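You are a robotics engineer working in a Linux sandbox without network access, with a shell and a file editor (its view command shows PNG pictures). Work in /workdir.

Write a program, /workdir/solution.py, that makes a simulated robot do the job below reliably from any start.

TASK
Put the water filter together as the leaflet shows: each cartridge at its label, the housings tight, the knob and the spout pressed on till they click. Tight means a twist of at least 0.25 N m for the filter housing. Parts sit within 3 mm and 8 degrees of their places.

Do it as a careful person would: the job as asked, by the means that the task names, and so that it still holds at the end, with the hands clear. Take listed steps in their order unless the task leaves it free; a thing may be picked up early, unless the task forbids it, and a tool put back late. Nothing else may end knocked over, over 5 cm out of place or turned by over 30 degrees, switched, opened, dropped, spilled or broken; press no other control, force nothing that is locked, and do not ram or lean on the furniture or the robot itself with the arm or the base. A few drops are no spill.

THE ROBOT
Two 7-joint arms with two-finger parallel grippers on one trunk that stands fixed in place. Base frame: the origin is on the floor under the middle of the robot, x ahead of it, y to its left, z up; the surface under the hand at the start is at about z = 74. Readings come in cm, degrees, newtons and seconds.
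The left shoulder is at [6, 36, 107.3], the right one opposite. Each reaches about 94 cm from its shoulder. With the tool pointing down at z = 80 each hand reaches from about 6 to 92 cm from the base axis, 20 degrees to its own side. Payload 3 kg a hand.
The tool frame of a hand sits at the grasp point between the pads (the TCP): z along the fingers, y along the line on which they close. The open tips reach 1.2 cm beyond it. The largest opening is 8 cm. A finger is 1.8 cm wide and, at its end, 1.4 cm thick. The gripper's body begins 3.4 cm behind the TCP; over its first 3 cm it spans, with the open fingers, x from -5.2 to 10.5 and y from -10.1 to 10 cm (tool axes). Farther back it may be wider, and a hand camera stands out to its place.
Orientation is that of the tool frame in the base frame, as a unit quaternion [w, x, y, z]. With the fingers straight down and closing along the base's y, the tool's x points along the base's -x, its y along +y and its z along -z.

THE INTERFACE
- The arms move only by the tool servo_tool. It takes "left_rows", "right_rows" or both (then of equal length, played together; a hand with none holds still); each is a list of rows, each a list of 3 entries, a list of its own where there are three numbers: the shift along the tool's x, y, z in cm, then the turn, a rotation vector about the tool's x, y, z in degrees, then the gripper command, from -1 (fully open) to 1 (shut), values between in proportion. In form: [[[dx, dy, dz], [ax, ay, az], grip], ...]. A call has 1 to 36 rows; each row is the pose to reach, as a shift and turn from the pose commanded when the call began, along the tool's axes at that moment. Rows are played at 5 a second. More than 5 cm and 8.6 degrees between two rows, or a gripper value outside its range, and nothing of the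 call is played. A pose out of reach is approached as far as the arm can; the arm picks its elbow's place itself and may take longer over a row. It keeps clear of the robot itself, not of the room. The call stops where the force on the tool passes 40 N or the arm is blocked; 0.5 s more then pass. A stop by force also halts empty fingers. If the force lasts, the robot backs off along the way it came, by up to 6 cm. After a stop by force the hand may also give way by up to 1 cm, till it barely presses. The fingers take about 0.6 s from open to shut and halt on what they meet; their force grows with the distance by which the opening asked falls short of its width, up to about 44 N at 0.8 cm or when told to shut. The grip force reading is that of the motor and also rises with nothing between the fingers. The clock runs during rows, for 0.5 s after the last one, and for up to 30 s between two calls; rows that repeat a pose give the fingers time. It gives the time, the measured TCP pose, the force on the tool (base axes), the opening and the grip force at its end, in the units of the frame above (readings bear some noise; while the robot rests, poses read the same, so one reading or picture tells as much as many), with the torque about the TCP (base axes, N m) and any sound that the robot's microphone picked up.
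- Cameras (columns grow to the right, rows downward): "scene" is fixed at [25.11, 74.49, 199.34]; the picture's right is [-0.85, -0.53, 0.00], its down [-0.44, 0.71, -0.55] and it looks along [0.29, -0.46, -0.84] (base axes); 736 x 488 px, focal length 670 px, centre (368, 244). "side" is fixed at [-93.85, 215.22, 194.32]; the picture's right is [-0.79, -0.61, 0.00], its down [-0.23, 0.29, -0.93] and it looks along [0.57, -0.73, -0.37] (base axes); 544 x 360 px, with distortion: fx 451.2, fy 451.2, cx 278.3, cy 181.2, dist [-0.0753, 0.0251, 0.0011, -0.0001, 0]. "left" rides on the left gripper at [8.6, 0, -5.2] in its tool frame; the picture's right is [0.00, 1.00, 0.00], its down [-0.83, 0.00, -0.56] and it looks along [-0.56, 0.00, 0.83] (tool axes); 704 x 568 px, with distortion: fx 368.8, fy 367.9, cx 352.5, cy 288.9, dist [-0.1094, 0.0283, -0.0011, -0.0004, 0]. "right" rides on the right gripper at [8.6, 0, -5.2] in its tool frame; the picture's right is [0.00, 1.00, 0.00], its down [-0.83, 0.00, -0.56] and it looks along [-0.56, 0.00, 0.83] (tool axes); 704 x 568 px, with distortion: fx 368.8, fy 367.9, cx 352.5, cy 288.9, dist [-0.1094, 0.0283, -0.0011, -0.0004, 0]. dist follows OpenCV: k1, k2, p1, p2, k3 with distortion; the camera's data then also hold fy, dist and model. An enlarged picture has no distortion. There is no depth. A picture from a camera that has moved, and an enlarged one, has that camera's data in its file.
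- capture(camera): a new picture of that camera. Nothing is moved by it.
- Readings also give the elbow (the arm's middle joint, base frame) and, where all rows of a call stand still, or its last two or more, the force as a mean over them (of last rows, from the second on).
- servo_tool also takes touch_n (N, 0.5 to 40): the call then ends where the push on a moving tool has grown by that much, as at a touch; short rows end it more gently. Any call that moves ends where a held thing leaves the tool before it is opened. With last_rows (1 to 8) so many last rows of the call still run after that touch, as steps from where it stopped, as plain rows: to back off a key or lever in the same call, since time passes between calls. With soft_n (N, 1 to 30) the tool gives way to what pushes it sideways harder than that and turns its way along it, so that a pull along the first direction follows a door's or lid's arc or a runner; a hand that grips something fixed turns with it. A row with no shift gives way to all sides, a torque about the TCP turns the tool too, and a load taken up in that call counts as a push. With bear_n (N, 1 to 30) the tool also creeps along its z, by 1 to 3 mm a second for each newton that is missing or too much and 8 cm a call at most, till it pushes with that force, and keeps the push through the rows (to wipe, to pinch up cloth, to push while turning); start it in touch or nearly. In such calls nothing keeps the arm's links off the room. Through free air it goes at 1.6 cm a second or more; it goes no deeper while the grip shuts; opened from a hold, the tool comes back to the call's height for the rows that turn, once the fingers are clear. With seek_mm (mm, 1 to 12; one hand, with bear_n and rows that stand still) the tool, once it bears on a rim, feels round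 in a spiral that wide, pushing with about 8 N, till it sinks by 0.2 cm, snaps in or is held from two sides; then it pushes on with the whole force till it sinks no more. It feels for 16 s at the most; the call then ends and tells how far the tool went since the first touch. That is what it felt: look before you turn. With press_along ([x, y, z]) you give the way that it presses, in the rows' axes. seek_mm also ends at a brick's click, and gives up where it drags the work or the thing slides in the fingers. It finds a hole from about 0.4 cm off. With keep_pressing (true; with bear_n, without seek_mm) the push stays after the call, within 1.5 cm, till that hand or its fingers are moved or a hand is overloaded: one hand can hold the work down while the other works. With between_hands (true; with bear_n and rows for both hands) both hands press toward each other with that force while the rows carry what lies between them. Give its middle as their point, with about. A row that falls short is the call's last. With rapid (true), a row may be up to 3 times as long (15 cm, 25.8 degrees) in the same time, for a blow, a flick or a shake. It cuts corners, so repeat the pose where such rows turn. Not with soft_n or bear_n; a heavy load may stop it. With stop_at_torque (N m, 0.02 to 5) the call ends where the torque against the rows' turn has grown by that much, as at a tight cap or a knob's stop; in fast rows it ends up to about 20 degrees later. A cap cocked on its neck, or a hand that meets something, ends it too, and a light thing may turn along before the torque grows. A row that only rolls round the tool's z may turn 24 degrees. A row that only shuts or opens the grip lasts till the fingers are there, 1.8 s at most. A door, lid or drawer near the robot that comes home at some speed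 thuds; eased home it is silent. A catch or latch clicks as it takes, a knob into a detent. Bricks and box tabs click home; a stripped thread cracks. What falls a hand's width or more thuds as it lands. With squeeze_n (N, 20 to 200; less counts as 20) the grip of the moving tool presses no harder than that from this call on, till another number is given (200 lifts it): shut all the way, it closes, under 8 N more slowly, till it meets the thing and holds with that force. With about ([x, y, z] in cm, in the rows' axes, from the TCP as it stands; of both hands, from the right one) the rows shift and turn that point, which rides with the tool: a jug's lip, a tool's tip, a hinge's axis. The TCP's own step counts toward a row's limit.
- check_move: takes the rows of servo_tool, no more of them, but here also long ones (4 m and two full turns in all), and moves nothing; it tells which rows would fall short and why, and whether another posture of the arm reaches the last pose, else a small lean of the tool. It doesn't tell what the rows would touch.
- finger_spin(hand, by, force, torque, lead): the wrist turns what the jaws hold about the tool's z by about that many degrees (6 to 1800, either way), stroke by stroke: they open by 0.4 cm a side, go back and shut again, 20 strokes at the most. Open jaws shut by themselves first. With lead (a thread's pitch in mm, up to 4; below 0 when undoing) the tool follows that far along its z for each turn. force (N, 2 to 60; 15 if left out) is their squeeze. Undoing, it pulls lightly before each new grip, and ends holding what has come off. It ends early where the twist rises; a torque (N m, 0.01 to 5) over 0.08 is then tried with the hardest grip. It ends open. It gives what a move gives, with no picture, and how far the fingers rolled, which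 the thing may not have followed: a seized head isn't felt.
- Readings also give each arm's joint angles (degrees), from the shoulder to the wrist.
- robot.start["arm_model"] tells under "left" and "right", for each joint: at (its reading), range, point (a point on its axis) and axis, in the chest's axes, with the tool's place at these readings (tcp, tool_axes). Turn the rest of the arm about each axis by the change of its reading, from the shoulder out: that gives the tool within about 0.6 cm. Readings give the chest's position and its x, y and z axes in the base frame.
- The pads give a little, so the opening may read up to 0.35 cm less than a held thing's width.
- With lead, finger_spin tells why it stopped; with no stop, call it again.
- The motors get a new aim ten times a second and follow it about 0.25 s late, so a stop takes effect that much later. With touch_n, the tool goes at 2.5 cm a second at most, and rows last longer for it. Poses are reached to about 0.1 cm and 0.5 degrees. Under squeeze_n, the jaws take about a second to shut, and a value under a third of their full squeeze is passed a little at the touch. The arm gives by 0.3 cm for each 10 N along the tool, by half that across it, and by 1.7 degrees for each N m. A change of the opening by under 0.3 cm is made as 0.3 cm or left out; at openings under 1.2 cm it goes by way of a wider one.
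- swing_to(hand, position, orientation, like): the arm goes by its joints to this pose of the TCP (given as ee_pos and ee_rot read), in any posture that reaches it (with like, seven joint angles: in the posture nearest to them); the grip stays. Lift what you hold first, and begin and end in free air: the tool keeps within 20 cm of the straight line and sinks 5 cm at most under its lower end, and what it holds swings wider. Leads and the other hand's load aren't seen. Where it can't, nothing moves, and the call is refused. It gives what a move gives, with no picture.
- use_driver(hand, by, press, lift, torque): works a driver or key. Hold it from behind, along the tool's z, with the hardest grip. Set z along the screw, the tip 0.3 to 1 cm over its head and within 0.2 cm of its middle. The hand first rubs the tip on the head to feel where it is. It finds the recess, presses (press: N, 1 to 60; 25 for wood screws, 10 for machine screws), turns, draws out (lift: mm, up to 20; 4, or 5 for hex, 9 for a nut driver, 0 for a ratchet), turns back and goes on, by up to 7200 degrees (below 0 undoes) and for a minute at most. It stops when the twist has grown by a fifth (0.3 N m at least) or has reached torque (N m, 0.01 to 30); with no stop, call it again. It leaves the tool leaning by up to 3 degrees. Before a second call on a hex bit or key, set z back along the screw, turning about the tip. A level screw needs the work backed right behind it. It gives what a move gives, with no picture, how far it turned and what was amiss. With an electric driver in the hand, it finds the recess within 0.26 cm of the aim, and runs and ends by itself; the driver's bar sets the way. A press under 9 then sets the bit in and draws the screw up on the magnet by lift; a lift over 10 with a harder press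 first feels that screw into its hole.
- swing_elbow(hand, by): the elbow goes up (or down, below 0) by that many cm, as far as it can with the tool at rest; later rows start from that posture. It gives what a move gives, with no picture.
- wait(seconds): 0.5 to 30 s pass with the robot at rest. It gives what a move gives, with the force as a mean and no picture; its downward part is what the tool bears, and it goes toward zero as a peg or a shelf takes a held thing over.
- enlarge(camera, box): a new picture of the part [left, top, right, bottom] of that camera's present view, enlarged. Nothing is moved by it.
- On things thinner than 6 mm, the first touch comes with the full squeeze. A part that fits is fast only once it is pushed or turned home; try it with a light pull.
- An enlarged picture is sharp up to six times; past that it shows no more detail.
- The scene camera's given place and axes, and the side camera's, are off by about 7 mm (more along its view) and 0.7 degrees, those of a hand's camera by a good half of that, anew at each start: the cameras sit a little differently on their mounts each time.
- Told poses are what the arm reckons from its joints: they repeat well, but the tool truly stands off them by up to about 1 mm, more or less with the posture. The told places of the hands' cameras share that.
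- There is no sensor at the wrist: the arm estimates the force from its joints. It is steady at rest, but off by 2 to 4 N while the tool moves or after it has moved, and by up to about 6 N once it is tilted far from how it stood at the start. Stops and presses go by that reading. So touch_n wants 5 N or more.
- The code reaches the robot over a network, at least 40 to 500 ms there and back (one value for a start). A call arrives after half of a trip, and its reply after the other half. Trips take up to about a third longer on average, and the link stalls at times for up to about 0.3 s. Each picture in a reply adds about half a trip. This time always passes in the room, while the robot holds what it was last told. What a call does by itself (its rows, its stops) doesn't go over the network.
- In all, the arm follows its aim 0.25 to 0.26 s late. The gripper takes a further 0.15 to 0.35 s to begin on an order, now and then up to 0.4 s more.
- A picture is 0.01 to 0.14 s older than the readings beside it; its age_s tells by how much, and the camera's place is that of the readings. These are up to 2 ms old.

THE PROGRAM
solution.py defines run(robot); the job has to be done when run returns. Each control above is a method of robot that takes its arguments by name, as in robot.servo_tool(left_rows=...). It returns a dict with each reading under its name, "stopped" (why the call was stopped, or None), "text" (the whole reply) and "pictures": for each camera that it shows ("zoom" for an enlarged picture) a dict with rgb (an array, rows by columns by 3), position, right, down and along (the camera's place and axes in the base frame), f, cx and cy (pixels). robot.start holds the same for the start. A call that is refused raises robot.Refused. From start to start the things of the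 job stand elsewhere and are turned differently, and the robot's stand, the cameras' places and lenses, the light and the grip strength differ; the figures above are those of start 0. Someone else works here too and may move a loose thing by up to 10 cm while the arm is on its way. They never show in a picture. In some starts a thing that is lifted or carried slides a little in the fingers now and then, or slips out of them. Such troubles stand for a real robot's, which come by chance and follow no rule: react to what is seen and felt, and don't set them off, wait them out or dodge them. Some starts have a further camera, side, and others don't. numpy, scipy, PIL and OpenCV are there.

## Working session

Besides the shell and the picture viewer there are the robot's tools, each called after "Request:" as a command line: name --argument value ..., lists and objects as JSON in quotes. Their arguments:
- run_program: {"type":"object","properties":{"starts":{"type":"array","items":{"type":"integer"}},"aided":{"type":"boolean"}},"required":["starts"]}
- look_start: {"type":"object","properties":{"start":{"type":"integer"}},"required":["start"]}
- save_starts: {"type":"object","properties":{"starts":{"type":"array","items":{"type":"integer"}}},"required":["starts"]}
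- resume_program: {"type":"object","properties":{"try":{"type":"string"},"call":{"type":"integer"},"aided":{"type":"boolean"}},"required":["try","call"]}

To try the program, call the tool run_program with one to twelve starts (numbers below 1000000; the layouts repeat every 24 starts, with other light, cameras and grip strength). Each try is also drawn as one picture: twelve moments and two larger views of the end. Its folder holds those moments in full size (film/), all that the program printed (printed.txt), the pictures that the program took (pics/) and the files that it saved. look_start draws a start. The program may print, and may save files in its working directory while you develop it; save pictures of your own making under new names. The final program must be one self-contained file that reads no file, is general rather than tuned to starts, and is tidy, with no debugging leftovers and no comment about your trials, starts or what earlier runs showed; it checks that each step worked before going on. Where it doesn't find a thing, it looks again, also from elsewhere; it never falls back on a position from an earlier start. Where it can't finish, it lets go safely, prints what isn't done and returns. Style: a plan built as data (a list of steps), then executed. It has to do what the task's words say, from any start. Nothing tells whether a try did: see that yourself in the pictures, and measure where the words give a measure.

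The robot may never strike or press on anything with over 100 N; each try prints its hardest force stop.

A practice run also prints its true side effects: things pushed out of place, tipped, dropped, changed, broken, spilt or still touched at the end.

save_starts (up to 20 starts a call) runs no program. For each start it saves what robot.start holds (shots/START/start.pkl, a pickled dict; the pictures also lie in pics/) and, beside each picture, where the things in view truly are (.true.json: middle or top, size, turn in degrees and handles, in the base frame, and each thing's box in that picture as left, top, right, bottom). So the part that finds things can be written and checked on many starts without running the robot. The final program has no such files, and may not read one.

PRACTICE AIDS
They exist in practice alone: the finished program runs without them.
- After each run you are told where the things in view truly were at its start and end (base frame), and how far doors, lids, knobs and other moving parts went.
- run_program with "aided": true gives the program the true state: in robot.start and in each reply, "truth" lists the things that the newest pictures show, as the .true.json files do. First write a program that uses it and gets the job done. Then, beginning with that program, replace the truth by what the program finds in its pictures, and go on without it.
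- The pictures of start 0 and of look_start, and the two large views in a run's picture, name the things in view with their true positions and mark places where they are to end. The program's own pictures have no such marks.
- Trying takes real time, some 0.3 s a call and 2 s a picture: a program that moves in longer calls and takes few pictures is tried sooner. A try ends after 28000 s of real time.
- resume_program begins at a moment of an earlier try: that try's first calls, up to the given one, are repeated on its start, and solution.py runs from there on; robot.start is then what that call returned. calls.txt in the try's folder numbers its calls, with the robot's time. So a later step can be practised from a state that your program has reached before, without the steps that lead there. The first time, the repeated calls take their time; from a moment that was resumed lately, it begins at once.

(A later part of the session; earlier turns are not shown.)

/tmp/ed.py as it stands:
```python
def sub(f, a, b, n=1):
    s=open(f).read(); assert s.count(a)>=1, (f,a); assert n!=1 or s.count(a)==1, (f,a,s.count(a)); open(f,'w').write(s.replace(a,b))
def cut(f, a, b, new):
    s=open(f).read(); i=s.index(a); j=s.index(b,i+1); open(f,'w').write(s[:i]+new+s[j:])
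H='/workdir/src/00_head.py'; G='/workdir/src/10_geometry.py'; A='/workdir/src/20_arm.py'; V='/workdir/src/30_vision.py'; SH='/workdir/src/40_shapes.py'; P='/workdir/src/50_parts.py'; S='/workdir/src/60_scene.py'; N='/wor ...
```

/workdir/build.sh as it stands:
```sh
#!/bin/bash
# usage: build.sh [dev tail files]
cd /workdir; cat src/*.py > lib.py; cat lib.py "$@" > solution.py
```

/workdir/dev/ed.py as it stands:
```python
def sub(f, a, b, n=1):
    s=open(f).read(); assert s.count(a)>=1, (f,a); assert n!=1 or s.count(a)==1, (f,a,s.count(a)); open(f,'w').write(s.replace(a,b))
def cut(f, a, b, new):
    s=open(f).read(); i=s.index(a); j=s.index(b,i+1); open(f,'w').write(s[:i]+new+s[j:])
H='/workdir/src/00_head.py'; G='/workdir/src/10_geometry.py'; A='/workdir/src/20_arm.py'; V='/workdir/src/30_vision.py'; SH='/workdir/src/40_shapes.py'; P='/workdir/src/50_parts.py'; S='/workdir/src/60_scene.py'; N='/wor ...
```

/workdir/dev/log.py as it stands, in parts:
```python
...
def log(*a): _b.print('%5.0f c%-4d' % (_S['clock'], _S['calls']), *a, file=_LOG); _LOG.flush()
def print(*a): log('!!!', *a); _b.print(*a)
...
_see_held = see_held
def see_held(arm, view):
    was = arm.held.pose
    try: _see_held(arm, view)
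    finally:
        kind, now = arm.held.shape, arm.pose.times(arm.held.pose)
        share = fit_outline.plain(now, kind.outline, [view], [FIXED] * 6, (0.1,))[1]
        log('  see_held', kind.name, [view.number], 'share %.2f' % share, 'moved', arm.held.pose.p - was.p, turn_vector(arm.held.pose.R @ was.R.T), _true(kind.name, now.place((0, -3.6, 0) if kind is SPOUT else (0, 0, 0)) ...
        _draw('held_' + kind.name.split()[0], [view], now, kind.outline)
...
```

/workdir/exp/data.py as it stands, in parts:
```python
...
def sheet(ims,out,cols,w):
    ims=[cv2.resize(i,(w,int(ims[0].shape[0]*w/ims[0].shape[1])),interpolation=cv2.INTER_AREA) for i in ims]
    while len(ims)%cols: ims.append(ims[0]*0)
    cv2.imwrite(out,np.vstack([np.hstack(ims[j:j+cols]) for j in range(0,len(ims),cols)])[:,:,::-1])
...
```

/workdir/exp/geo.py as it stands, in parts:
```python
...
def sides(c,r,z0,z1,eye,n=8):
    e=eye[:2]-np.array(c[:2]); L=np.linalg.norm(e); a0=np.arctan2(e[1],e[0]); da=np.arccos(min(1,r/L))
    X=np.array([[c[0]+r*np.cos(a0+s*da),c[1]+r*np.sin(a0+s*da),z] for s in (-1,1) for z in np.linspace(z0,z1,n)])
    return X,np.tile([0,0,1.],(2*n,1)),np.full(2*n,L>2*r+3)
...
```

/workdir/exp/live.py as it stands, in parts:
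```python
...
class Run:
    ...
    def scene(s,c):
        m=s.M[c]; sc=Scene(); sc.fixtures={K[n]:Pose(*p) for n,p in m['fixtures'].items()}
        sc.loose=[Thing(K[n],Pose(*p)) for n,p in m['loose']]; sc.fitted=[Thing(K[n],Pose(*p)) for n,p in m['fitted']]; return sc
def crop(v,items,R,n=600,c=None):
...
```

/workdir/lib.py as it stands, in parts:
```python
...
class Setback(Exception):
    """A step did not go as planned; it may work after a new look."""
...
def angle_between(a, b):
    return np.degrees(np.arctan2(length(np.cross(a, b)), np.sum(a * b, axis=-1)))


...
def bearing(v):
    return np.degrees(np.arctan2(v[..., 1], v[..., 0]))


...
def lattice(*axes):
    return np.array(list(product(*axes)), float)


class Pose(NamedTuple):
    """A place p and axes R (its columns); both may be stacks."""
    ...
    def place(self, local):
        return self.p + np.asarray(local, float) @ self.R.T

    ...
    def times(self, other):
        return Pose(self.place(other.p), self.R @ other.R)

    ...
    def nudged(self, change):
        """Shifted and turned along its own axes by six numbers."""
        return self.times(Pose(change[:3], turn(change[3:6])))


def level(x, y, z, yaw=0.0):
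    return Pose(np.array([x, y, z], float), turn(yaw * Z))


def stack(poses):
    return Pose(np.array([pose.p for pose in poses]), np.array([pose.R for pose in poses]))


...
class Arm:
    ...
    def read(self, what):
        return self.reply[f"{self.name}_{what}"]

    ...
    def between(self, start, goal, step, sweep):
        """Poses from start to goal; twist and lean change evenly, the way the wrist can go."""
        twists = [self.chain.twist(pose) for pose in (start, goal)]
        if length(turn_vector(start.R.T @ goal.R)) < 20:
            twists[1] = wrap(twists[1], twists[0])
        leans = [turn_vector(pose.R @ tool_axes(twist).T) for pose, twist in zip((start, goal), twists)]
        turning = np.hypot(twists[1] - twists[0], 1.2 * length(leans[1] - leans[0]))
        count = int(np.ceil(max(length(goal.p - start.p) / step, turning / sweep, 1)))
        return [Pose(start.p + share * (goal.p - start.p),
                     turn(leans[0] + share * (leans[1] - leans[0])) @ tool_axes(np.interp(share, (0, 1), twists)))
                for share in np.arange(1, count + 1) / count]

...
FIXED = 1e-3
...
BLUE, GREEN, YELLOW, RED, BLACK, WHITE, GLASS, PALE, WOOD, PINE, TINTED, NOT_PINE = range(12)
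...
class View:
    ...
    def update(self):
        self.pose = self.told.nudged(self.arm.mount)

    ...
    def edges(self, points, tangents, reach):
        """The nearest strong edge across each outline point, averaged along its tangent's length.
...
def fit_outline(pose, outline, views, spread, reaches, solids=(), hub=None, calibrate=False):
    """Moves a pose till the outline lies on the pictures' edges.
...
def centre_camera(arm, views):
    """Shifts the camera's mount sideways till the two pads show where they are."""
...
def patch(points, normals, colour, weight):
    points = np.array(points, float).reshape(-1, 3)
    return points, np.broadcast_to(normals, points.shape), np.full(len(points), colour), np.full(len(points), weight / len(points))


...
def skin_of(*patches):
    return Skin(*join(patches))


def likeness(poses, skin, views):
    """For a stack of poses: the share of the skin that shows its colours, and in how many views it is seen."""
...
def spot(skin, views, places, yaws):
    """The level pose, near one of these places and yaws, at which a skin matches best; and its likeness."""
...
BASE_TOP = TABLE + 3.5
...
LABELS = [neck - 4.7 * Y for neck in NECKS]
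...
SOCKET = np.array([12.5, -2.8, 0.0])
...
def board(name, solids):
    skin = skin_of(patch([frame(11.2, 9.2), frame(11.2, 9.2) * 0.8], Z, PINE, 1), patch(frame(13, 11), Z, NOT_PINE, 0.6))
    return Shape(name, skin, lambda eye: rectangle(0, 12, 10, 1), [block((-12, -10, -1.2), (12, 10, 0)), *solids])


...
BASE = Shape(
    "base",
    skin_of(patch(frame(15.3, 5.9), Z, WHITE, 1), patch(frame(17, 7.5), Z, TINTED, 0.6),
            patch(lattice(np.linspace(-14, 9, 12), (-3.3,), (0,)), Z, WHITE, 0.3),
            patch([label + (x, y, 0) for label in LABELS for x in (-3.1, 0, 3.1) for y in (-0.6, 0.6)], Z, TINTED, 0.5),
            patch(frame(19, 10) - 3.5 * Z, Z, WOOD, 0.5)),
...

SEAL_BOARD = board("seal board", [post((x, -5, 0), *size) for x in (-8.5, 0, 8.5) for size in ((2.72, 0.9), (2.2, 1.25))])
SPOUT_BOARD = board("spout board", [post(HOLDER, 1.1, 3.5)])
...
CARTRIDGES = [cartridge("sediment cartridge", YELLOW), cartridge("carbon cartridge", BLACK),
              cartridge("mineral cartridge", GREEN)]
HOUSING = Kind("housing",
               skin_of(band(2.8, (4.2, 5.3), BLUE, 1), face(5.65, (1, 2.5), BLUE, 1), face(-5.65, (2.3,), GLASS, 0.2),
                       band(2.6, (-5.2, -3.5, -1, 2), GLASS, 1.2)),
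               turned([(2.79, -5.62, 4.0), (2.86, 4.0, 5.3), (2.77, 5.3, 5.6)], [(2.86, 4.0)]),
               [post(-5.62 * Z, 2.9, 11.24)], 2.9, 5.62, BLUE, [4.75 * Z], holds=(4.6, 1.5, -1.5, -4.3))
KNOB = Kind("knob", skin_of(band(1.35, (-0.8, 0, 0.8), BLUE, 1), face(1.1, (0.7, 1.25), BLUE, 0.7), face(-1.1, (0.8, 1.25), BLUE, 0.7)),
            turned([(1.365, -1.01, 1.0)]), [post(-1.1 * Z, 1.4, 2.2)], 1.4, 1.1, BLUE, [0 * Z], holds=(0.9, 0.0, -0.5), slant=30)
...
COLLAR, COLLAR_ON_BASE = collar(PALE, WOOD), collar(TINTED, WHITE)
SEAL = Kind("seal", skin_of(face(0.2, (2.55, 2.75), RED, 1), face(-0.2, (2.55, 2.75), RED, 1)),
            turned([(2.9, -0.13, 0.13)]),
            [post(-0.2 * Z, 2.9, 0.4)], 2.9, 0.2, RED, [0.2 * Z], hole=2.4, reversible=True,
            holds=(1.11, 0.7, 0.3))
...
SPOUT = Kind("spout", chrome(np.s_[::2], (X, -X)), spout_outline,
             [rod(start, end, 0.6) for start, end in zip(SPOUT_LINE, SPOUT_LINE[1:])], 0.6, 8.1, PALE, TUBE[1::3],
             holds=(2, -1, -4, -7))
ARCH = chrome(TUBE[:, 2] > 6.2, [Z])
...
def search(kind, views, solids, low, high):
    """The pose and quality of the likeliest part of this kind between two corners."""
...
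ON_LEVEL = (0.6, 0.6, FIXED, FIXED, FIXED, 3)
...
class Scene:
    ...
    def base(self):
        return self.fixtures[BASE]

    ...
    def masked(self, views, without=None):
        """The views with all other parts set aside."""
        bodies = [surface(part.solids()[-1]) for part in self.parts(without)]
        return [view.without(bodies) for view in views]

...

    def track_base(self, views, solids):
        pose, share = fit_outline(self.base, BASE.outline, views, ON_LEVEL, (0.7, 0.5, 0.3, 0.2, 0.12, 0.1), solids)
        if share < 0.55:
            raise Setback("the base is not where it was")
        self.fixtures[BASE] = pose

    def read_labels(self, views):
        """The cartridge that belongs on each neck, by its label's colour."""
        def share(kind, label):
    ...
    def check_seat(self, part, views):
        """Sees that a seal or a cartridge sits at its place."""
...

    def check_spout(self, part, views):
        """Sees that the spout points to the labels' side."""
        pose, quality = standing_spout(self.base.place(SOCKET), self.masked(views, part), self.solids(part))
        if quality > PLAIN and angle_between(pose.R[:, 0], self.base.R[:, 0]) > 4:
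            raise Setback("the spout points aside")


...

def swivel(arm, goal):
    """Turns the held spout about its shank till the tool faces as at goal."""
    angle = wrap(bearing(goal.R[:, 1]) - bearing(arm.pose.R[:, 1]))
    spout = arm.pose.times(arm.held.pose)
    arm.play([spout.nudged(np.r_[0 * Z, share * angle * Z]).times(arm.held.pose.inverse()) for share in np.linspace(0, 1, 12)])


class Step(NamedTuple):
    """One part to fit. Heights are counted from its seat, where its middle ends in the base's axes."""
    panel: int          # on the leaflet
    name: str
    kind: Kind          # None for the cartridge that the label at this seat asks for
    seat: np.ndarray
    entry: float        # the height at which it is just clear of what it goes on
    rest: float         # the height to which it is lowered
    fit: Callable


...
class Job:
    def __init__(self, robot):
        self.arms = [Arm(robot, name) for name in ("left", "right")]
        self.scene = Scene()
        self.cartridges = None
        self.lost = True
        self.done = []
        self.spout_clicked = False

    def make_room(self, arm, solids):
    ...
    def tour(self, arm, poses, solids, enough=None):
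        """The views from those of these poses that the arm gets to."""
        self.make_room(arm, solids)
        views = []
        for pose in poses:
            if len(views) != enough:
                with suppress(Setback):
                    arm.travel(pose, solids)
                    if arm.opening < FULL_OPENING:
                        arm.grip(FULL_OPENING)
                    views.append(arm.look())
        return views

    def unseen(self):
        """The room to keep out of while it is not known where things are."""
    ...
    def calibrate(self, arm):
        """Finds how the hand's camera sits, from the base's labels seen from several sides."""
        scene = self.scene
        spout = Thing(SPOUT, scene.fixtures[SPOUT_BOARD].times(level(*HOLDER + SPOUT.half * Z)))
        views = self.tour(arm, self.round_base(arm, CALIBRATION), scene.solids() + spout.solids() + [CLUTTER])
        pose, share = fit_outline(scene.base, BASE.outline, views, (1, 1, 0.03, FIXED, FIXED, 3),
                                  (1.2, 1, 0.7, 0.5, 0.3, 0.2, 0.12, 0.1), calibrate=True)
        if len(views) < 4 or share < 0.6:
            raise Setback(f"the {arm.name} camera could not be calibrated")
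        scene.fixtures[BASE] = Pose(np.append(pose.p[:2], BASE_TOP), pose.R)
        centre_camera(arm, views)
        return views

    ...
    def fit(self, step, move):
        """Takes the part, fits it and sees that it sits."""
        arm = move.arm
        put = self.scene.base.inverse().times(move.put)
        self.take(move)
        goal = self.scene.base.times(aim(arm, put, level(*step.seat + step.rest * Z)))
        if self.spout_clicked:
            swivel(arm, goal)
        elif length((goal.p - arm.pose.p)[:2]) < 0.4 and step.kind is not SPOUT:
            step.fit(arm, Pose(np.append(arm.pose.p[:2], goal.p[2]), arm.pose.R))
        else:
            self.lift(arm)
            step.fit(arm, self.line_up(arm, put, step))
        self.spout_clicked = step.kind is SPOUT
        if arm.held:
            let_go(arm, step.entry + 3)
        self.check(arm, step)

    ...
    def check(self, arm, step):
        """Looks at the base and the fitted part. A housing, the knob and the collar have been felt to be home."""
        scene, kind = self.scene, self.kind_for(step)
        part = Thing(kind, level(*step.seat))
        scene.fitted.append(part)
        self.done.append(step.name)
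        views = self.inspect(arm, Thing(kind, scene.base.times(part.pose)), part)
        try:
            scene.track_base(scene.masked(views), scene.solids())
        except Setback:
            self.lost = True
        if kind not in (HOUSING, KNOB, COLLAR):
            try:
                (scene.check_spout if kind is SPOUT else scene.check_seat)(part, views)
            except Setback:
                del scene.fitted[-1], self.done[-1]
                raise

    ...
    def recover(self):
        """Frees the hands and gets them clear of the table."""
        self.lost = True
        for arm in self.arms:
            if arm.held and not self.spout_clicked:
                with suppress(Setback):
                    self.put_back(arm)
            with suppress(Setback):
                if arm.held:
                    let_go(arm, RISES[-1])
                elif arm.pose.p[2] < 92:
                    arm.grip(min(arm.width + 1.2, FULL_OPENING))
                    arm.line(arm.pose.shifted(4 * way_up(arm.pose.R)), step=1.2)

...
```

```bash
cd /workdir && cat > /tmp/e1.py <<'EOF'
exec(open('/workdir/dev/ed.py').read())
# 1. no swivel
cut(F,'def swivel(arm, goal):','class Step(','')
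cut(S,'    def check_spout(self','\ndef see_held','')
sub(J,'        self.spout_clicked = False\n','')
sub(J,'''        if self.spout_clicked:
            swivel(arm, goal)
        elif length''','''        if length''')
sub(J,'        self.spout_clicked = step.kind is SPOUT\n','')
sub(J,'''A housing, the knob and the collar have been felt to be home."""''','''Any but a seal or a cartridge has been felt to be home."""''')
sub(J,'''        if kind not in (HOUSING, KNOB, COLLAR):
            try:
                (scene.check_spout if kind is SPOUT else scene.check_seat)(part, views)''','''        if kind is SEAL or kind in CARTRIDGES:
            try:
                scene.check_seat(part, views)''')
sub(J,'if arm.held and not self.spout_clicked:','if arm.held:')
# 2. label skin
sub(SH,'SEAL_BOARD = board(','''LABEL_SKIN = skin_of(*[patch([label + lattice(xs, ys, (0,)) for label in LABELS], Z, colour, 1)
                       for grown, colour in ((-0.25, TINTED), (0.25, WHITE))
                       for xs, ys in (((-3.5 - grown, 3.5 + grown), (-0.5, 0, 0.5)), ((-3, -1.5, 0, 1.5, 3), (-0.89 - grown, 0.89 + grown)))])

SEAL_BOARD = board(''')
sub(S,'''    def track_base(self''','''    def spot_labels(self, views):
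        """The base's pose, near where it was, by the colours in and round its labels."""
        shifts = np.arange(-2.4, 2.5, 0.3)
        return spot(LABEL_SKIN, views, self.base.p + lattice(shifts, shifts, (0,)), bearing(self.base.R[:, 0]) + np.array([-3, 0, 3]))[0]

    def calibrate(self, arm, views):
        """Finds how the hand's camera sits: roughly from where each view puts the labels, then by their edges."""
        arm.mount = np.zeros(6)
        rows, places = [np.hstack([np.zeros((3, 2)), 0.25 * np.eye(3)])], [np.zeros(3)]
        for view in views:
            view.update()
            sight = self.base.place(LABELS[1]) - view.pose.p
            rows.append(np.hstack([np.eye(2), (np.outer(sight / sight[2], view.pose.R[2]) - view.pose.R)[:2]]))
            places.append(self.spot_labels([view]).place(LABELS[1])[:2])
        arm.mount[:3] = np.linalg.lstsq(np.vstack(rows), np.concatenate(places), rcond=None)[0][2:]
        for view in views:
            view.update()
        pose, share = fit_outline(self.spot_labels(views), BASE.outline, views, (1, 1, 0.03, FIXED, FIXED, 3),
                                  (0.6, 0.5, 0.3, 0.2, 0.12, 0.1), calibrate=True)
        if share < 0.6:
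            raise Setback(f"the {arm.name} camera could not be calibrated")
        self.fixtures[BASE] = Pose(np.append(pose.p[:2], BASE_TOP), pose.R)
        centre_camera(arm, views)

    def track_base(self''')
cut(J,'        pose, share = fit_outline(scene.base, BASE.outline, views, (1, 1, 0.03','        return views\n\n    def inspect','''        if len(views) < 4:
            raise Setback(f"the {arm.name} hand can't look at the base from enough sides")
        scene.calibrate(arm, views)
''')
sub(J,'"""Finds how the hand\'s camera sits, from the base\'s labels seen from several sides."""','"""Calibrates the hand\'s camera on the base\'s labels, seen from several sides; gives those views."""')
EOF
python /tmp/e1.py && ./build.sh dev/log.py && cat > exp/t35.py <<'EOF'
from live import *
import time, lib
rng=np.random.default_rng(1)
def calib_calls(R,log):
    import re
    out=[]
    C=sorted(R.M)
    for l in open(R.d+'/log.txt'):
        if 'fit calibrate' in l:
            first=int(re.search(r'\[(\d+),',l).group(1)); last=int(re.search(r'c(\d+)',l).group(1))
            out.append([c for c in C if first<=c<=last])
    return out[:2]
for name in sys.argv[1:]:
    R=Run(name)
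    for cs in calib_calls(R,None):
        for trial in range(3):
            vs=[R.view(c) for c in cs]; arm=vs[0].arm; true=arm.mount.copy()
            extra=np.zeros(6) if trial==0 else rng.normal(size=6)*(.45,.45,.7,.3,.3,.3)
            if '030_start52' in name and trial: break
            for v in vs:
                v.arm=arm
                if trial: v.told=v.told.nudged(true).nudged(-extra)
            sc=R.scene(cs[0]); 
            if trial: sc.fixtures[BASE]=sc.base.nudged(np.r_[rng.normal(size=2)*.7,0,0,0,rng.normal()*1.2])
            t=time.time()
            fo=lib.fit_outline; got={}
            def spy(*a,**k):
                got['m0']=arm.mount.copy(); r=fo(*a,**k); got['share']=r[1]; got['m1']=arm.mount.copy(); return r
            lib.fit_outline=spy
            try: sc.calibrate(arm,vs); ok='ok'
            except Setback as e: ok='FAIL'
            lib.fit_outline=fo
            want=true if trial==0 else extra
            print(name,arm.name,len(vs),ok,'share %.2f'%got['share'],'want',want,'rough err',(got['m0']-want)[:3],'err',arm.mount-want,sc.base.p[:2],'%.1fs'%(time.time()-t))
EOF
cd exp && export OMP_NUM_THREADS=1 OPENBLAS_NUM_THREADS=1 && (python t35.py 030_start52 028_start24 028_start25 028_start26 028_start27 028_start28 028_start29 > /tmp/a.txt 2>&1 & python t35.py 028_start3{0,1,2,3,4,5} > /tmp/b.txt 2>&1; wait; cat /tmp/a.txt /tmp/b.txt | cut -c1-210)
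```

```text
030_start52 right 6 ok share 0.99 want [-0.02  0.61  1.63 -0.19 -0.32 -0.04] rough err [-0.78 -1.09 -1.64] err [-0.64 -0.97 -1.29  0.39  0.03 -0.21] [66.58 -1.13] 0.9s
030_start52 right 6 ok share 0.99 want [-0.02  0.61  1.63 -0.19 -0.32 -0.04] rough err [-0.77 -1.12 -1.7 ] err [-0.64 -1.04 -1.28  0.31  0.01 -0.18] [66.56 -1.14] 0.8s
028_start24 right 5 ok share 0.98 want [-0.12  0.4  -0.57  0.65 -0.03  0.04] rough err [ 0.04 -0.36  0.58] err [ 0. -0.  0. -0. -0. -0.] [68.64  4.58] 0.7s
028_start24 right 5 ok share 0.98 want [-0.33 -0.07 -0.34  0.18  0.01 -0.09] rough err [ 0.03 -0.1   0.37] err [ 0.01  0.01 -0.    0.02 -0.03  0.09] [68.65  4.58] 0.7s
028_start24 right 5 ok share 0.98 want [-0.12  0.58  0.7  -0.81 -0.57 -0.05] rough err [-0.32  0.4  -0.87] err [-0.03  0.04 -0.03  0.05  0.08 -0.05] [68.64  4.58] 0.6s
028_start24 left 6 ok share 0.99 want [ 0.08  0.05 -0.25 -0.1  -0.17  0.09] rough err [-0.15  0.09  0.27] err [ 0. -0.  0. -0. -0.  0.] [68.48  4.5 ] 0.8s
028_start24 left 6 ok share 0.99 want [ 0.95 -0.5  -0.26  0.61  0.19  0.2 ] rough err [ 0.03 -0.29  0.32] err [-0.01  0.   -0.01 -0.01  0.01 -0.06] [68.48  4.5 ] 0.8s
028_start24 left 6 ok share 0.99 want [ 0.05 -0.55 -0.48 -0.02 -0.28 -0.03] rough err [-0.14  0.1   0.43] err [ 0.01  0.   -0.    0.    0.    0.05] [68.48  4.49] 0.7s
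028_start25 right 5 ok share 0.98 want [ 0.03 -0.14  0.03 -0.12  0.03  0.13] rough err [ 0.05  0.04 -0.08] err [-0.    0.   -0.    0.    0.   -0.01] [74.13 -0.92] 0.7s
028_start25 right 5 ok share 0.98 want [ 0.27  0.4   0.22 -0.25  0.22 -0.15] rough err [ 0.14  0.08 -0.29] err [ 0.03 -0.01  0.02 -0.02 -0.03  0.21] [74.14 -0.93] 0.7s
028_start25 right 5 ok share 0.98 want [-0.01 -0.56 -0.22  0.02  0.08 -0.29] rough err [ 0.07 -0.03  0.19] err [ 0.04 -0.01  0.02 -0.02 -0.05  0.3 ] [74.14 -0.93] 0.6s
028_start25 left 5 ok share 0.99 want [ 0.09 -0.02  0.65  0.24  0.15 -0.04] rough err [-0.03 -0.13 -0.6 ] err [ 0. -0.  0. -0. -0.  0.] [74.16 -1.1 ] 0.8s
028_start25 left 5 ok share 0.99 want [ 0.11  0.34 -1.15  0.08  0.37 -0.09] rough err [ 0.05 -0.04  1.28] err [ 0.   -0.    0.01 -0.   -0.02  0.05] [74.16 -1.11] 0.6s
028_start25 left 5 ok share 0.99 want [ 0.4  -0.16 -1.04 -0.03 -0.13  0.23] rough err [-0.18 -0.03  1.02] err [-0.02  0.01  0.01  0.01  0.05 -0.17] [74.17 -1.1 ] 0.7s
028_start26 right 6 ok share 0.99 want [-0.17 -0.22 -0.93  0.17  0.02 -0.22] rough err [ 0.   -0.13  0.92] err [ 0.  0.  0.  0. -0.  0.] [ 67.87 -11.08] 0.8s
028_start26 right 6 ok share 0.99 want [ 0.4   0.31 -0.45 -0.    0.13  0.14] rough err [ 0.02 -0.03  0.48] err [-0.03  0.   -0.    0.01  0.03 -0.23] [ 67.86 -11.07] 0.8s
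028_start26 right 6 ok share 0.99 want [-0.12  0.48 -1.58 -0.04  0.01 -0.43] rough err [ 0.02 -0.01  1.41] err [ 0.02 -0.01  0.01 -0.01 -0.01  0.14] [ 67.88 -11.09] 1.0s
028_start26 left 5 ok share 0.99 want [-0.18  0.11  0.54 -0.16 -0.15  0.05] rough err [-0.11  0.08 -0.58] err [ 0.  0.  0. -0. -0.  0.] [ 67.93 -11.11] 0.6s
028_start26 left 5 ok share 0.99 want [-0.06  0.3   0.85  0.11 -0.26 -0.45] rough err [-0.19 -0.06 -0.8 ] err [ 0.03 -0.01  0.   -0.01 -0.03  0.28] [ 67.92 -11.12] 0.5s
028_start26 left 5 ok share 0.99 want [ 0.06 -0.09  0.6   0.01  0.   -0.21] rough err [-0.08 -0.02 -0.59] err [ 0.02 -0.   -0.   -0.01 -0.03  0.15] [ 67.92 -11.12] 0.6s
028_start27 right 6 ok share 0.99 want [-0.26  0.22 -0.2  -0.01 -0.04 -0.16] rough err [ 0.03 -0.02  0.3 ] err [-0.    0.   -0.    0.   -0.   -0.01] [65.69 -0.01] 0.8s
028_start27 right 6 ok share 0.99 want [ 0.69 -0.69 -1.73  0.19  0.76 -0.3 ] rough err [ 0.38 -0.11  2.18] err [-0.01  0.01 -0.    0.01 -0.04  0.1 ] [65.7  -0.02] 0.8s
028_start27 right 6 ok share 0.99 want [-0.23 -0.16  0.37 -0.12  0.08 -0.05] rough err [ 0.06  0.12 -0.33] err [-0.01  0.01 -0.01  0.01 -0.01 -0.08] [65.69 -0.01] 0.8s
028_start27 left 6 ok share 0.99 want [ 0.59 -0.16  0.2   0.28 -0.17 -0.39] rough err [-0.13 -0.13 -0.15] err [ 0.  0.  0.  0. -0.  0.] [65.8   0.03] 0.7s
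028_start27 left 6 ok share 0.99 want [ 0.   -0.51 -0.77  0.44 -0.02 -0.02] rough err [-0.05 -0.19  0.79] err [-0.02  0.   -0.   -0.   -0.01 -0.16] [65.8   0.04] 0.7s
028_start27 left 6 ok share 0.99 want [ 0.19  0.13 -0.81  0.25 -0.18 -0.32] rough err [-0.13 -0.11  0.84] err [ 0.    0.    0.01 -0.   -0.01 -0.03] [65.8   0.03] 0.8s
028_start28 right 6 ok share 0.99 want [-0.08  0.29 -0.17 -0.1  -0.09 -0.15] rough err [-0.05  0.04  0.26] err [-0.    0.    0.    0.   -0.   -0.01] [66.57 -1.22] 0.8s
028_start28 right 6 ok share 0.99 want [-0.53  0.07 -1.5  -0.    0.27 -0.07] rough err [0.11 0.02 1.53] err [-0.    0.    0.    0.   -0.04 -0.01] [66.57 -1.22] 0.7s
028_start28 right 6 ok share 0.99 want [ 0.3   0.89  0.15 -0.18 -0.04 -0.02] rough err [-0.04  0.05 -0.16] err [-0.01 -0.   -0.   -0.    0.02 -0.08] [66.57 -1.22] 0.8s
028_start28 left 6 ok share 0.99 want [-0.13 -0.02 -0.24  0.24  0.17 -0.16] rough err [ 0.17 -0.04  0.31] err [-0.  0.  0. -0.  0. -0.] [66.6  -1.15] 0.7s
028_start28 left 6 ok share 0.99 want [-0.75  0.37 -0.4  -0.35  0.19  0.4 ] rough err [0.15 0.14 0.32] err [-0.03 -0.    0.    0.01  0.01 -0.26] [66.61 -1.14] 0.7s
028_start28 left 6 ok share 0.99 want [ 1.29  0.4  -0.8  -0.23  0.03 -0.47] rough err [0.04 0.15 0.77] err [ 0.01 -0.01 -0.    0.01  0.04  0.1 ] [66.6  -1.16] 1.0s
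028_start29 right 6 ok share 0.99 want [-0.14  0.02 -0.7   0.24 -0.2  -0.13] rough err [-0.07 -0.16  0.48] err [-0.    0.    0.    0.   -0.   -0.01] [ 64.74 -11.07] 0.8s
028_start29 right 6 ok share 0.99 want [ 0.43 -1.22  0.03 -0.49  0.33  0.05] rough err [ 0.1   0.27 -0.09] err [-0.01  0.02 -0.01  0.03 -0.02 -0.11] [ 64.74 -11.06] 0.7s
028_start29 right 6 ok share 0.99 want [ 0.91 -0.48  0.26 -0.2  -0.01 -0.38] rough err [-0.1   0.11 -0.34] err [0.01 0.   0.   0.01 0.   0.09] [ 64.74 -11.07] 0.8s
028_start29 left 5 ok share 0.99 want [ 0.16  0.03 -0.14 -0.21  0.13  0.1 ] rough err [0.12 0.12 0.09] err [ 0.  0.  0. -0. -0.  0.] [ 64.74 -11.02] 0.6s
028_start29 left 5 ok share 0.99 want [ 0.23 -0.29 -0.17 -0.17 -0.04 -0.35] rough err [0.02 0.12 0.1 ] err [ 0.03  0.   -0.01 -0.   -0.01  0.27] [ 64.73 -11.03] 0.6s
028_start29 left 5 ok share 0.99 want [ 0.03 -0.13  0.53 -0.1  -0.04 -0.2 ] rough err [ 0.02  0.05 -0.55] err [ 0.02  0.   -0.01 -0.   -0.01  0.18] [ 64.73 -11.03] 0.6s
028_start30 right 6 ok share 0.99 want [-0.31  0.19  0.42 -0.06  0.13  0.3 ] rough err [ 0.03  0.04 -0.36] err [ 0.  0.  0. -0. -0.  0.] [67.97 -0.05] 0.9s
028_start30 right 6 ok share 0.99 want [ 0.16  0.37  0.23 -0.39  0.27  0.13] rough err [ 0.09  0.16 -0.12] err [ 0.01  0.    0.    0.   -0.    0.09] [67.98 -0.05] 0.9s
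028_start30 right 6 ok share 0.99 want [ 0.13  0.01  0.38 -0.22 -0.05 -0.14] rough err [-0.08  0.12 -0.42] err [ 0.02 -0.    0.01 -0.    0.01  0.23] [67.98 -0.06] 0.8s
028_start30 left 6 ok share 0.98 want [-0.26  0.28 -0.67 -0.07 -0.01  0.22] rough err [-0.06 -0.01  0.67] err [-0.  0. -0.  0.  0. -0.] [67.99 -0.09] 0.9s
028_start30 left 6 ok share 0.98 want [-0.35 -0.12  0.01 -0.08  0.39  0.3 ] rough err [ 0.14  0.05 -0.01] err [ 0.01  0.    0.    0.01 -0.06 -0.02] [67.99 -0.09] 0.8s
028_start30 left 6 ok share 0.99 want [-0.19  0.1   0.15  0.64 -0.33 -0.11] rough err [-0.25 -0.32 -0.09] err [ 0.01 -0.01 -0.   -0.02  0.03  0.17] [67.99 -0.09] 0.8s
028_start31 right 6 ok share 0.99 want [ 0.32  0.24  0.04  0.28 -0.26  0.05] rough err [-0.14 -0.15 -0.17] err [-0.    0.    0.    0.   -0.   -0.01] [68.58 -0.63] 1.0s
028_start31 right 6 ok share 0.99 want [-0.23 -0.74  0.12  0.03 -0.37 -0.2 ] rough err [-0.23 -0.01 -0.27] err [ 0.01  0.01 -0.    0.01 -0.03  0.12] [68.58 -0.63] 0.9s
028_start31 right 6 ok share 0.99 want [ 0.04  0.02 -0.35  0.18  0.27  0.1 ] rough err [ 0.09 -0.12  0.48] err [ 0.01  0.01 -0.    0.   -0.04 -0.01] [68.58 -0.63] 0.9s
028_start31 left 6 ok share 0.99 want [ 0.29  0.23  0.53 -0.1  -0.45  0.13] rough err [-0.19  0.04 -0.57] err [-0.  0.  0.  0.  0. -0.] [68.71 -0.67] 0.8s
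028_start31 left 6 ok share 0.99 want [ 0.4  -0.48  0.64 -0.01 -0.37 -0.09] rough err [-0.19 -0.01 -0.61] err [ 0.01  0.    0.    0.   -0.01  0.1 ] [68.71 -0.67] 0.9s
028_start31 left 6 ok share 0.99 want [-0.5   0.09 -0.33  0.07  0.23 -0.49] rough err [ 0.15 -0.03  0.35] err [ 0.05 -0.    0.01 -0.01 -0.09  0.34] [68.7  -0.68] 0.8s
028_start32 right 6 ok share 0.98 want [ 0.11  0.16 -0.28  0.02  0.44  0.05] rough err [ 0.29 -0.01  0.43] err [-0.   -0.    0.   -0.   -0.   -0.01] [65.01  4.81] 0.9s
028_start32 right 6 ok share 0.98 want [-0.36  0.34  0.18  0.27 -0.1  -0.44] rough err [ 0.05 -0.16 -0.14] err [ 0.03 -0.01  0.02 -0.02  0.    0.26] [65.02  4.8 ] 0.9s
028_start32 right 6 ok share 0.98 want [ 0.09 -0.73 -0.84  0.27  0.2  -0.19] rough err [ 0.19 -0.16  0.73] err [ 0.01  0.    0.   -0.   -0.    0.12] [65.02  4.8 ] 0.9s
028_start32 left 6 ok share 0.98 want [ 0.39  0.07 -0.03  0.29 -0.11  0.04] rough err [ 0.01 -0.14  0.  ] err [-0.  0. -0.  0. -0. -0.] [65.02  4.7 ] 0.9s
028_start32 left 6 ok share 0.98 want [ 0.39  0.12 -0.07 -0.08  0.32 -0.68] rough err [0.21 0.03 0.01] err [ 0.08 -0.01  0.01  0.01 -0.12  0.51] [65.    4.69] 0.9s
028_start32 left 6 ok share 0.98 want [ 0.15 -0.29  0.6  -0.04  0.2   0.37] rough err [ 0.13  0.01 -0.58] err [-0.01  0.01 -0.01  0.02 -0.02 -0.18] [65.03  4.71] 0.8s
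028_start33 right 6 ok share 0.99 want [ 0.11 -0.11 -0.46  0.44 -0.34 -0.  ] rough err [-0.11 -0.25  0.47] err [-0.    0.    0.    0.   -0.   -0.01] [72.22 -5.9 ] 0.9s
028_start33 right 6 ok share 0.98 want [ 0.79 -0.05 -0.48  0.04 -0.06  0.26] rough err [ 0.03 -0.03  0.37] err [-0.02  0.01 -0.    0.01  0.01 -0.16] [72.21 -5.89] 0.8s
028_start33 right 6 ok share 0.99 want [ 0.21 -0.47  0.47  0.46 -0.46 -0.74] rough err [-0.16 -0.31 -0.52] err [ 0.03 -0.01  0.01 -0.   -0.03  0.37] [72.23 -5.91] 0.9s
028_start33 left 5 ok share 0.99 want [-0.2  -0.12  0.25  0.05 -0.24  0.11] rough err [-0.09 -0.04 -0.25] err [-0.  0.  0.  0. -0. -0.] [72.18 -5.99] 0.8s
028_start33 left 5 ok share 0.99 want [-0.56  0.27 -0.59 -0.15 -0.1   0.16] rough err [-0.01  0.03  0.57] err [ 0.   -0.01  0.   -0.   -0.03  0.  ] [72.18 -5.99] 0.7s
028_start33 left 5 ok share 0.99 want [-0.38 -0.14 -0.67  0.   -0.34 -0.33] rough err [-0.09 -0.03  0.65] err [ 0.03 -0.    0.    0.   -0.03  0.23] [72.17 -5.99] 0.7s
028_start34 right 6 ok share 0.99 want [ 0.01 -0.11 -0.11  0.11  0.05  0.12] rough err [ 0.   -0.08  0.03] err [-0.  0. -0.  0. -0. -0.] [ 63.48 -11.68] 0.8s
028_start34 right 6 ok share 0.98 want [ 0.23 -0.19 -0.16  0.13  0.08 -0.35] rough err [ 0.   -0.08  0.09] err [ 0.03 -0.01  0.02 -0.01 -0.02  0.28] [ 63.49 -11.69] 0.8s
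028_start34 right 6 ok share 0.99 want [-0.41 -0.18  1.14 -0.35  0.05 -0.64] rough err [-0.08  0.18 -0.79] err [ 0.06  0.01  0.02  0.   -0.07  0.46] [ 63.5  -11.69] 1.1s
028_start34 left 5 ok share 0.99 want [0.14 0.07 0.15 0.18 0.35 0.02] rough err [ 0.11 -0.1  -0.11] err [ 0.   -0.   -0.   -0.   -0.    0.01] [ 63.34 -11.77] 0.7s
028_start34 left 5 ok share 0.99 want [-0.28  0.1   0.49  0.2   0.59  0.06] rough err [ 0.22 -0.12 -0.4 ] err [ 0.02 -0.    0.   -0.   -0.07  0.01] [ 63.34 -11.77] 0.7s
028_start34 left 5 ok share 0.99 want [ 0.05 -0.01  0.12 -0.5   0.25 -0.17] rough err [ 0.07  0.25 -0.15] err [ 0.02  0.02 -0.01  0.03 -0.01  0.15] [ 63.34 -11.77] 0.7s
028_start35 right 6 ok share 0.98 want [-0.01 -0.39  0.68 -0.13 -0.33 -0.19] rough err [-0.23  0.05 -0.59] err [ 0.   -0.   -0.   -0.    0.    0.02] [69.12 -0.87] 0.8s
028_start35 right 6 ok share 0.98 want [ 0.22  0.07 -0.65  0.86  0.26 -0.34] rough err [ 0.13 -0.4   0.65] err [ 0.02 -0.    0.01 -0.03 -0.04  0.14] [69.13 -0.88] 0.8s
028_start35 right 6 ok share 0.98 want [ 0.08 -0.21  0.86  0.29 -0.81  0.01] rough err [-0.42 -0.22 -0.86] err [-0.03 -0.01 -0.   -0.01  0.05 -0.11] [69.12 -0.87] 0.8s
028_start35 left 6 ok share 0.99 want [ 0.02  0.25  0.12  0.07 -0.13  0.09] rough err [ 0.01 -0.02 -0.09] err [-0.  0.  0.  0.  0. -0.] [69.31 -0.74] 1.0s
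028_start35 left 6 ok share 0.99 want [ 0.25 -0.48  1.28  0.61 -0.32  0.11] rough err [-0.09 -0.29 -1.15] err [-0.01 -0.01 -0.01 -0.    0.03 -0.03] [69.31 -0.74] 0.8s
028_start35 left 6 ok share 0.99 want [ 0.84 -0.44 -0.21  0.15 -0.19 -0.07] rough err [-0.02 -0.07  0.18] err [ 0.    0.   -0.    0.01  0.03  0.06] [69.31 -0.74] 0.8s
```

```bash
cd /workdir && grep -h "fit track_base" runs/028_start*/log.txt | grep -o "share [0-9.]*" | awk '{printf "%.1f\n",$2}' | sort | uniq -c; grep -h "fit track_base" runs/028_start*/log.txt | awk '{for(i=1;i<=NF;i++) if($i=="share" && $(i+1)<0.75) print}' | cut -c1-200 | head -12
```

```text
      2 0.3
      2 0.4
      6 0.6
     10 0.7
     24 0.8
    212 0.9
     77 1.0
 1366 c777    fit track_base base [777] share 0.61 moved [-0.03 -0.07 -0.  ] [ 0.   -0.   -0.02] at [68.3   4.54 77.5 ] TRUE d [-0.    0.16 -0.4 ] tilt 0 yaw -86.0 yaw -86.2
  580 c393    fit track_base base [389, 393] share 0.63 moved [-0.    0.03  0.  ] [-0.   -0.    0.33] at [74.14 -0.97 77.5 ] TRUE d [ 0.06 -0.03 -0.4 ] tilt 0 yaw -86.0 yaw -86.0
 1054 c627    fit track_base base [624, 627] share 0.35 moved [0.13 0.42 0.  ] [0.   0.   0.54] at [74.25 -0.54 77.5 ] TRUE d [-1.05 -0.36 -0.4 ] tilt 0 yaw -90.0 yaw -85.8
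 1092 c661    fit track_base base [630, 633, 636] share 0.40 moved [0.08 0.44 0.  ] [0.   0.   1.04] at [74.21 -0.52 77.5 ] TRUE d [-1.01 -0.38 -0.4 ] tilt 0 yaw -90.0 yaw -85.3
 2351 c1417   fit track_base base [1417] share 0.65 moved [ 0.02  0.05 -0.  ] [-0.   -0.   -0.07] at [72.66 -0.94 77.5 ] TRUE d [ 0.04 -0.06 -0.4 ] tilt 0 yaw -93.0 yaw -92.8
 1428 c776    fit track_base base [776] share 0.68 moved [ 0.02 -0.04 -0.  ] [-0.    0.   -0.09] at [ 67.74 -11.08  77.5 ] TRUE d [ 0.06  0.08 -0.4 ] tilt 0 yaw -83.0 yaw -82.7
  195 c134    fit track_base base [131, 134] share 0.71 moved [-0.02  0.04 -0.  ] [-0.   -0.   -0.01] at [65.67 -0.04 77.5 ] TRUE d [ 0.03  0.04 -0.4 ] tilt 0 yaw -90.0 yaw -89.8
  288 c196    fit track_base base [192, 196] share 0.60 moved [-0.01  0.04  0.  ] [0.   0.   0.03] at [65.68 -0.04 77.5 ] TRUE d [ 0.02  0.04 -0.4 ] tilt 0 yaw -90.0 yaw -89.8
 1736 c1011   fit track_base base [975, 978, 981] share 0.39 moved [0.11 0.32 0.  ] [-0.   -0.    3.36] at [66.83 -0.87 77.5 ] TRUE d [-0.43 -0.33 -0.4 ] tilt 0 yaw -87.0 yaw -82.1
 1294 c648    fit track_base base [645, 648] share 0.73 moved [ 0.06 -0.08  0.  ] [-0.    0.   -0.05] at [67.84  0.09 77.5 ] TRUE d [-0.04  0.01 -0.4 ] tilt 0 yaw -94.0 yaw -94.0
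 1328 c668    fit track_base base [668] share 0.62 moved [-0.13  0.    0.  ] [-0.   -0.   -0.02] at [67.7   0.09 77.5 ] TRUE d [ 0.1   0.01 -0.4 ] tilt 0 yaw -94.0 yaw -94.0
 1514 c763    fit track_base base [763] share 0.71 moved [-0.14  0.04  0.  ] [ 0.   -0.    0.16] at [68.28 -0.56 77.5 ] TRUE d [ 0.02  0.06 -0.4 ] tilt 0 yaw -88.0 yaw -88.4
```

```bash
cd /workdir && cat > /tmp/e2.py <<'EOF'
exec(open('/workdir/dev/ed.py').read())
cut(S,'        arm.mount = np.zeros(6)\n        rows','        for view in views:\n            view.update()\n        pose, share','''        arm.mount, rows, places = np.zeros(6), [], []
        for view in views:
            view.update()
            sight = self.base.place(LABELS[1]) - view.pose.p
            rows.append(np.hstack([np.eye(2), (np.outer(sight / sight[2], view.pose.R[2]) - view.pose.R)[:2, :2]]))
            places.append(self.spot_labels([view]).place(LABELS[1])[:2])
        arm.mount[:2] = np.linalg.lstsq(np.vstack(rows), np.concatenate(places), rcond=None)[0][2:]
''')
cut(S,'    def track_base(self','        if share < 0.55','''    def track_base(self, views, solids):
        def fitted(start):
            return fit_outline(start, BASE.outline, views, ON_LEVEL, (0.7, 0.5, 0.3, 0.2, 0.12, 0.1), solids)

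        pose, share = fitted(self.base)
        if share < 0.8 and (moved := fitted(self.spot_labels(views)))[1] > share + 0.1:
            pose, share = moved
''')
EOF
python /tmp/e2.py && ./build.sh dev/log.py && cd exp && export OMP_NUM_THREADS=1 OPENBLAS_NUM_THREADS=1 && (python t35.py 030_start52 028_start24 028_start25 028_start26 028_start27 028_start28 028_start29 > /tmp/a.txt 2>&1 & python t35.py 028_start3{0,1,2,3,4,5} > /tmp/b.txt 2>&1; wait; cat /tmp/a.txt /tmp/b.txt | awk '{print $4,$6}' | sort | uniq -c); cd ..; grep -v "servo\|swing" runs/030_start59/log.txt | cut -c1-220 | sed -n 18,60p
```

```text
     19 ok 0.98
     55 ok 0.99
  110 c86        collar [ 53.49 -17.56  74.7 ] tilt 0 TRUE d [0.11 0.16 0.  ] tilt 0 yaw 150.0
  110 c86        seal [61.64 31.78 76.3 ] tilt 0 TRUE d [ 0.06  0.02 -0.  ] tilt 0 yaw -89.0
  110 c86        seal [61.44 40.3  76.3 ] tilt 0 TRUE d [ 0.06  0.   -0.  ] tilt 0 yaw -89.0
  110 c86        seal [61.82 23.27 76.3 ] tilt 0 TRUE d [0.08 0.03 0.  ] tilt 0 yaw -89.0
  110 c86     move fit t right spout [ 65.13 -40.58  83.3 ] cost 5.4 pick[tw 179 lean 0] put[tw 185 lean 0] [ 67.02 -13.61  91.3 ] 0.2s
  145 c94     fit track ? [91, 94] share 0.57 moved [-0.04  0.03 -0.  ] [ 0.    0.   -0.11] at [ 67.24 -32.98  75.2 ]  
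  145 c94     fit standing_spout spout [91, 94] share 0.53 moved [-0.07 -0.03 -0.  ] [ 0.21 -0.49 -0.47] at [ 65.09 -40.52  83.3 ] TRUE d [ 0.11 -0.01 -0.07] tilt 1 yaw -90.0 yaw -90.5
  145 c94     track spout [ 65.09 -40.52  83.3 ] tilt 1 TRUE d [-3.49  0.02 -0.1 ] tilt 1 yaw -90.0 0.3s
  145 c94     move fit t right spout [ 65.09 -40.52  83.3 ] cost 5.4 pick[tw 179 lean 0] put[tw 185 lean 0] [ 67.02 -13.61  91.3 ] 0.2s
  166 c105       wait r {'seconds': 0.5} [ 64.7  -40.53  88.96] F [1.1, 0.2, 0.3] w 1.14 gf 35.1 
  175 c109       wait r {'seconds': 1} [ 66.68 -18.59  96.49] F [0.2, 0.2, 0.4] w 1.74 gf 0.1  heard: thud
  177 c110  ######## DROP [17.43 -4.05 18.99]
  180 c114    see_held spout [114] share 0.10 moved [0. 0. 0.] [0. 0. 0.] TRUE d [ -5.39   5.28 -14.68] tilt 90 yaw -44.0 est tilt 0.2 yaw -84.9
  180 c114    fit track_base base [114] share 0.92 moved [0.   0.07 0.  ] [0.   0.   0.28] at [69.11 -0.79 77.5 ] TRUE d [ 0.09 -0.01 -0.4 ] tilt 0 yaw -85.0 yaw -84.4
  188 c119  !!! spout clicked into the socket: the spout slipped out of the fingers
  243 c162    fit track_base base [126, 129, 132] share 0.90 moved [-0.02 -0.07 -0.  ] [-0.   -0.   -0.28] at [69.09 -0.86 77.5 ] TRUE d [ 0.11  0.06 -0.4 ] tilt 0 yaw -85.0 yaw -84.7
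  243 c162  parts (20 s cpu, total 67)
  243 c162       housing [ 68.5  -27.13  78.05] tilt 90 TRUE d [0.1  0.13 0.05] tilt 89 yaw -167.0
  243 c162       housing [ 90.6  -32.58  76.85] tilt 90 TRUE d [-0.   -0.02  0.05] tilt 89 yaw -153.0
  243 c162       housing [ 72.91 -49.88  76.85] tilt 90 TRUE d [-0.31  0.38  0.55] tilt 97 yaw -31.0
  243 c162       sediment cartridge [83.66 29.3  75.85] tilt 90 TRUE d [0.04 0.   0.05] tilt 90 yaw 87.0
  243 c162       carbon cartridge [74.94 22.56 79.95] tilt 0 TRUE d [ 0.06 -0.06 -0.05] tilt 0 yaw 47.0
  243 c162       mineral cartridge [69.08 43.36 79.95] tilt 0 TRUE d [ 0.02 -0.06 -0.05] tilt 0 yaw -5.0
  243 c162       knob [ 57.57 -34.15  76.3 ] tilt 0 TRUE d [ 0.03  0.15 -0.  ] tilt 0 yaw 20.0
  243 c162       spout [55.71 -6.63 74.71] tilt 90 TRUE d [ 2.79 -2.07 -0.11] tilt 90 yaw -44.0
  243 c162       collar [ 53.4 -17.7  74.7] tilt 0 TRUE d [0.1 0.2 0. ] tilt 0 yaw 149.0
  243 c162       seal [61.64 31.78 76.3 ] tilt 0 TRUE d [ 0.06  0.02 -0.  ] tilt 0 yaw -89.0
  243 c162       seal [61.44 40.28 76.3 ] tilt 0 TRUE d [ 0.06  0.02 -0.  ] tilt 0 yaw -89.0
  243 c162       seal [61.81 23.27 76.3 ] tilt 0 TRUE d [0.09 0.03 0.  ] tilt 0 yaw -89.0
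  243 c162    move stand t left spout [55.71 -6.63 74.71] cost 6.5 pick[tw -127 lean 29] put[tw -112 lean 60] [ 67.85 -12.64  88.28] 2.0s
  286 c173    fit track ? [169, 173] share 0.56 moved [ 0.11  0.12 -0.  ] [-0.   -0.   -0.27] at [ 67.39 -32.89  75.2 ]  
  286 c173    track spout [55.7  -6.53 74.7 ] tilt 90 TRUE d [ 2.8  -2.17 -0.1 ] tilt 90 yaw -44.0 7.1s
  286 c173    move stand t left spout [55.7  -6.53 74.7 ] cost 6.6 pick[tw -127 lean 29] put[tw -106 lean 60] [ 67.74 -12.6   88.28] 2.1s
  299 c176    fit confirm spout [176] share 0.56 moved [-0.16 -0.09 -0.  ] [ 0.    0.   -0.08] at [55.53 -6.62 74.7 ] TRUE d [ 0.11  0.11 -0.05] tilt 90 yaw -44.0 yaw -31.3
  311 c184       wait l {'seconds': 0.5} [53.97 -8.6  75.58] F [-0.8, -1.4, 2.4] w 1.1 gf 34.8 
  322 c191    see_held spout [191] share 0.42 moved [0.03 0.03 0.01] [-0.56 -0.48 -0.  ] TRUE d [-0.12 -0.01 -0.02] tilt 0 yaw 74.0 est tilt 0.6 yaw 73.7
  331 c196    move fit t right spout [ 67.46 -13.56  85.8 ] cost 3.0 pick[tw -16 lean 0] put[tw 185 lean 0] [ 67.01 -13.61  91.3 ] 0.2s
  346 c205    fit track ? [201, 205] share 0.87 moved [ 0.01 -0.22 -0.  ] [0.   0.   0.09] at [ 67.4  -33.11  75.2 ]  
  346 c205    fit standing_spout spout [201, 205] share 0.32 moved [ 0.19  0.03 -0.  ] [-0.27  1.08  4.9 ] at [ 67.64 -13.53  85.6 ] TRUE d [ 5.26 -3.58 -0.11] tilt 4 yaw 84.0 yaw -157.1
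  346 c205  !!! spout clicked into the socket: the spout is not where it was
  396 c246    fit track_base base [211, 214, 217] share 0.90 moved [-0.   -0.01 -0.  ] [-0.   -0.    0.01] at [69.09 -0.87 77.5 ] TRUE d [ 0.11  0.07 -0.4 ] tilt 0 yaw -85.0 yaw -84.7
  396 c246    fit standing_spout spout [211, 214, 217] share 0.34 moved [ 0.18 -0.17 -0.  ] [1.23 1.22 1.49] at [ 67.64 -13.75  85.6 ] TRUE d [ 0.27 -0.15 -0.02] tilt 4 yaw 84.0 yaw 91.5
  396 c246  parts (27 s cpu, total 115)
```

```bash
cd /workdir/exp && cat > t36.py <<'EOF'
from live import *
R=Run('030_start59'); sc=R.scene(205); ims=[]
foot=sc.base.place(SOCKET)
for cs in ([201,205],[c for c in R.M if 211<=c<=246]):
    vs=sc.masked([R.view(c) for c in cs],next(p for p in sc.loose if p.shape is SPOUT))
    solids=sc.solids(next(p for p in sc.loose if p.shape is SPOUT))
    out=[]
    for yaw in range(0,360,12):
        hub=level(*foot,yaw); st=hub.nudged(np.r_[0,0,0,3.5,0,0]).times(level(0,0,SPOUT.half))
        pose,share=fit_outline(st,SPOUT.outline,vs,(0.05,0.05,FIXED,1,1,8),(0.6,0.5,0.4,0.3,0.2,0.15),solids,hub)
        out.append((share,yaw,bearing(pose.R[:,0]),angle_between(pose.R[:,2],Z),likeness(stack([pose]),ARCH,vs)[0][0],pose))
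    out.sort(key=lambda o:-o[0])
    for o in out[:5]: print(np.array(o[:5]))
    print()
    for v in vs[:2]: ims.append(crop(v,[(SPOUT,out[0][5])],12,500))
sheet(ims,'../v/a.png',4,500)
EOF
python t36.py
```

```text
[ 0.44 84.   85.11  2.82  0.63]
[ 0.35 72.   68.56  3.78  0.53]
[ 0.34 96.   96.8   3.83  0.55]
[  0.34 108.   106.53   3.8    0.56]
[  0.31 120.   122.62   3.83   0.59]

[ 0.5  84.   83.61  3.54  0.66]
[ 0.44 72.   72.1   3.61  0.61]
[ 0.42 96.   95.04  3.55  0.6 ]
[  0.41 108.   105.92   3.59   0.62]
[ 0.4  60.   60.56  3.57  0.59]
```

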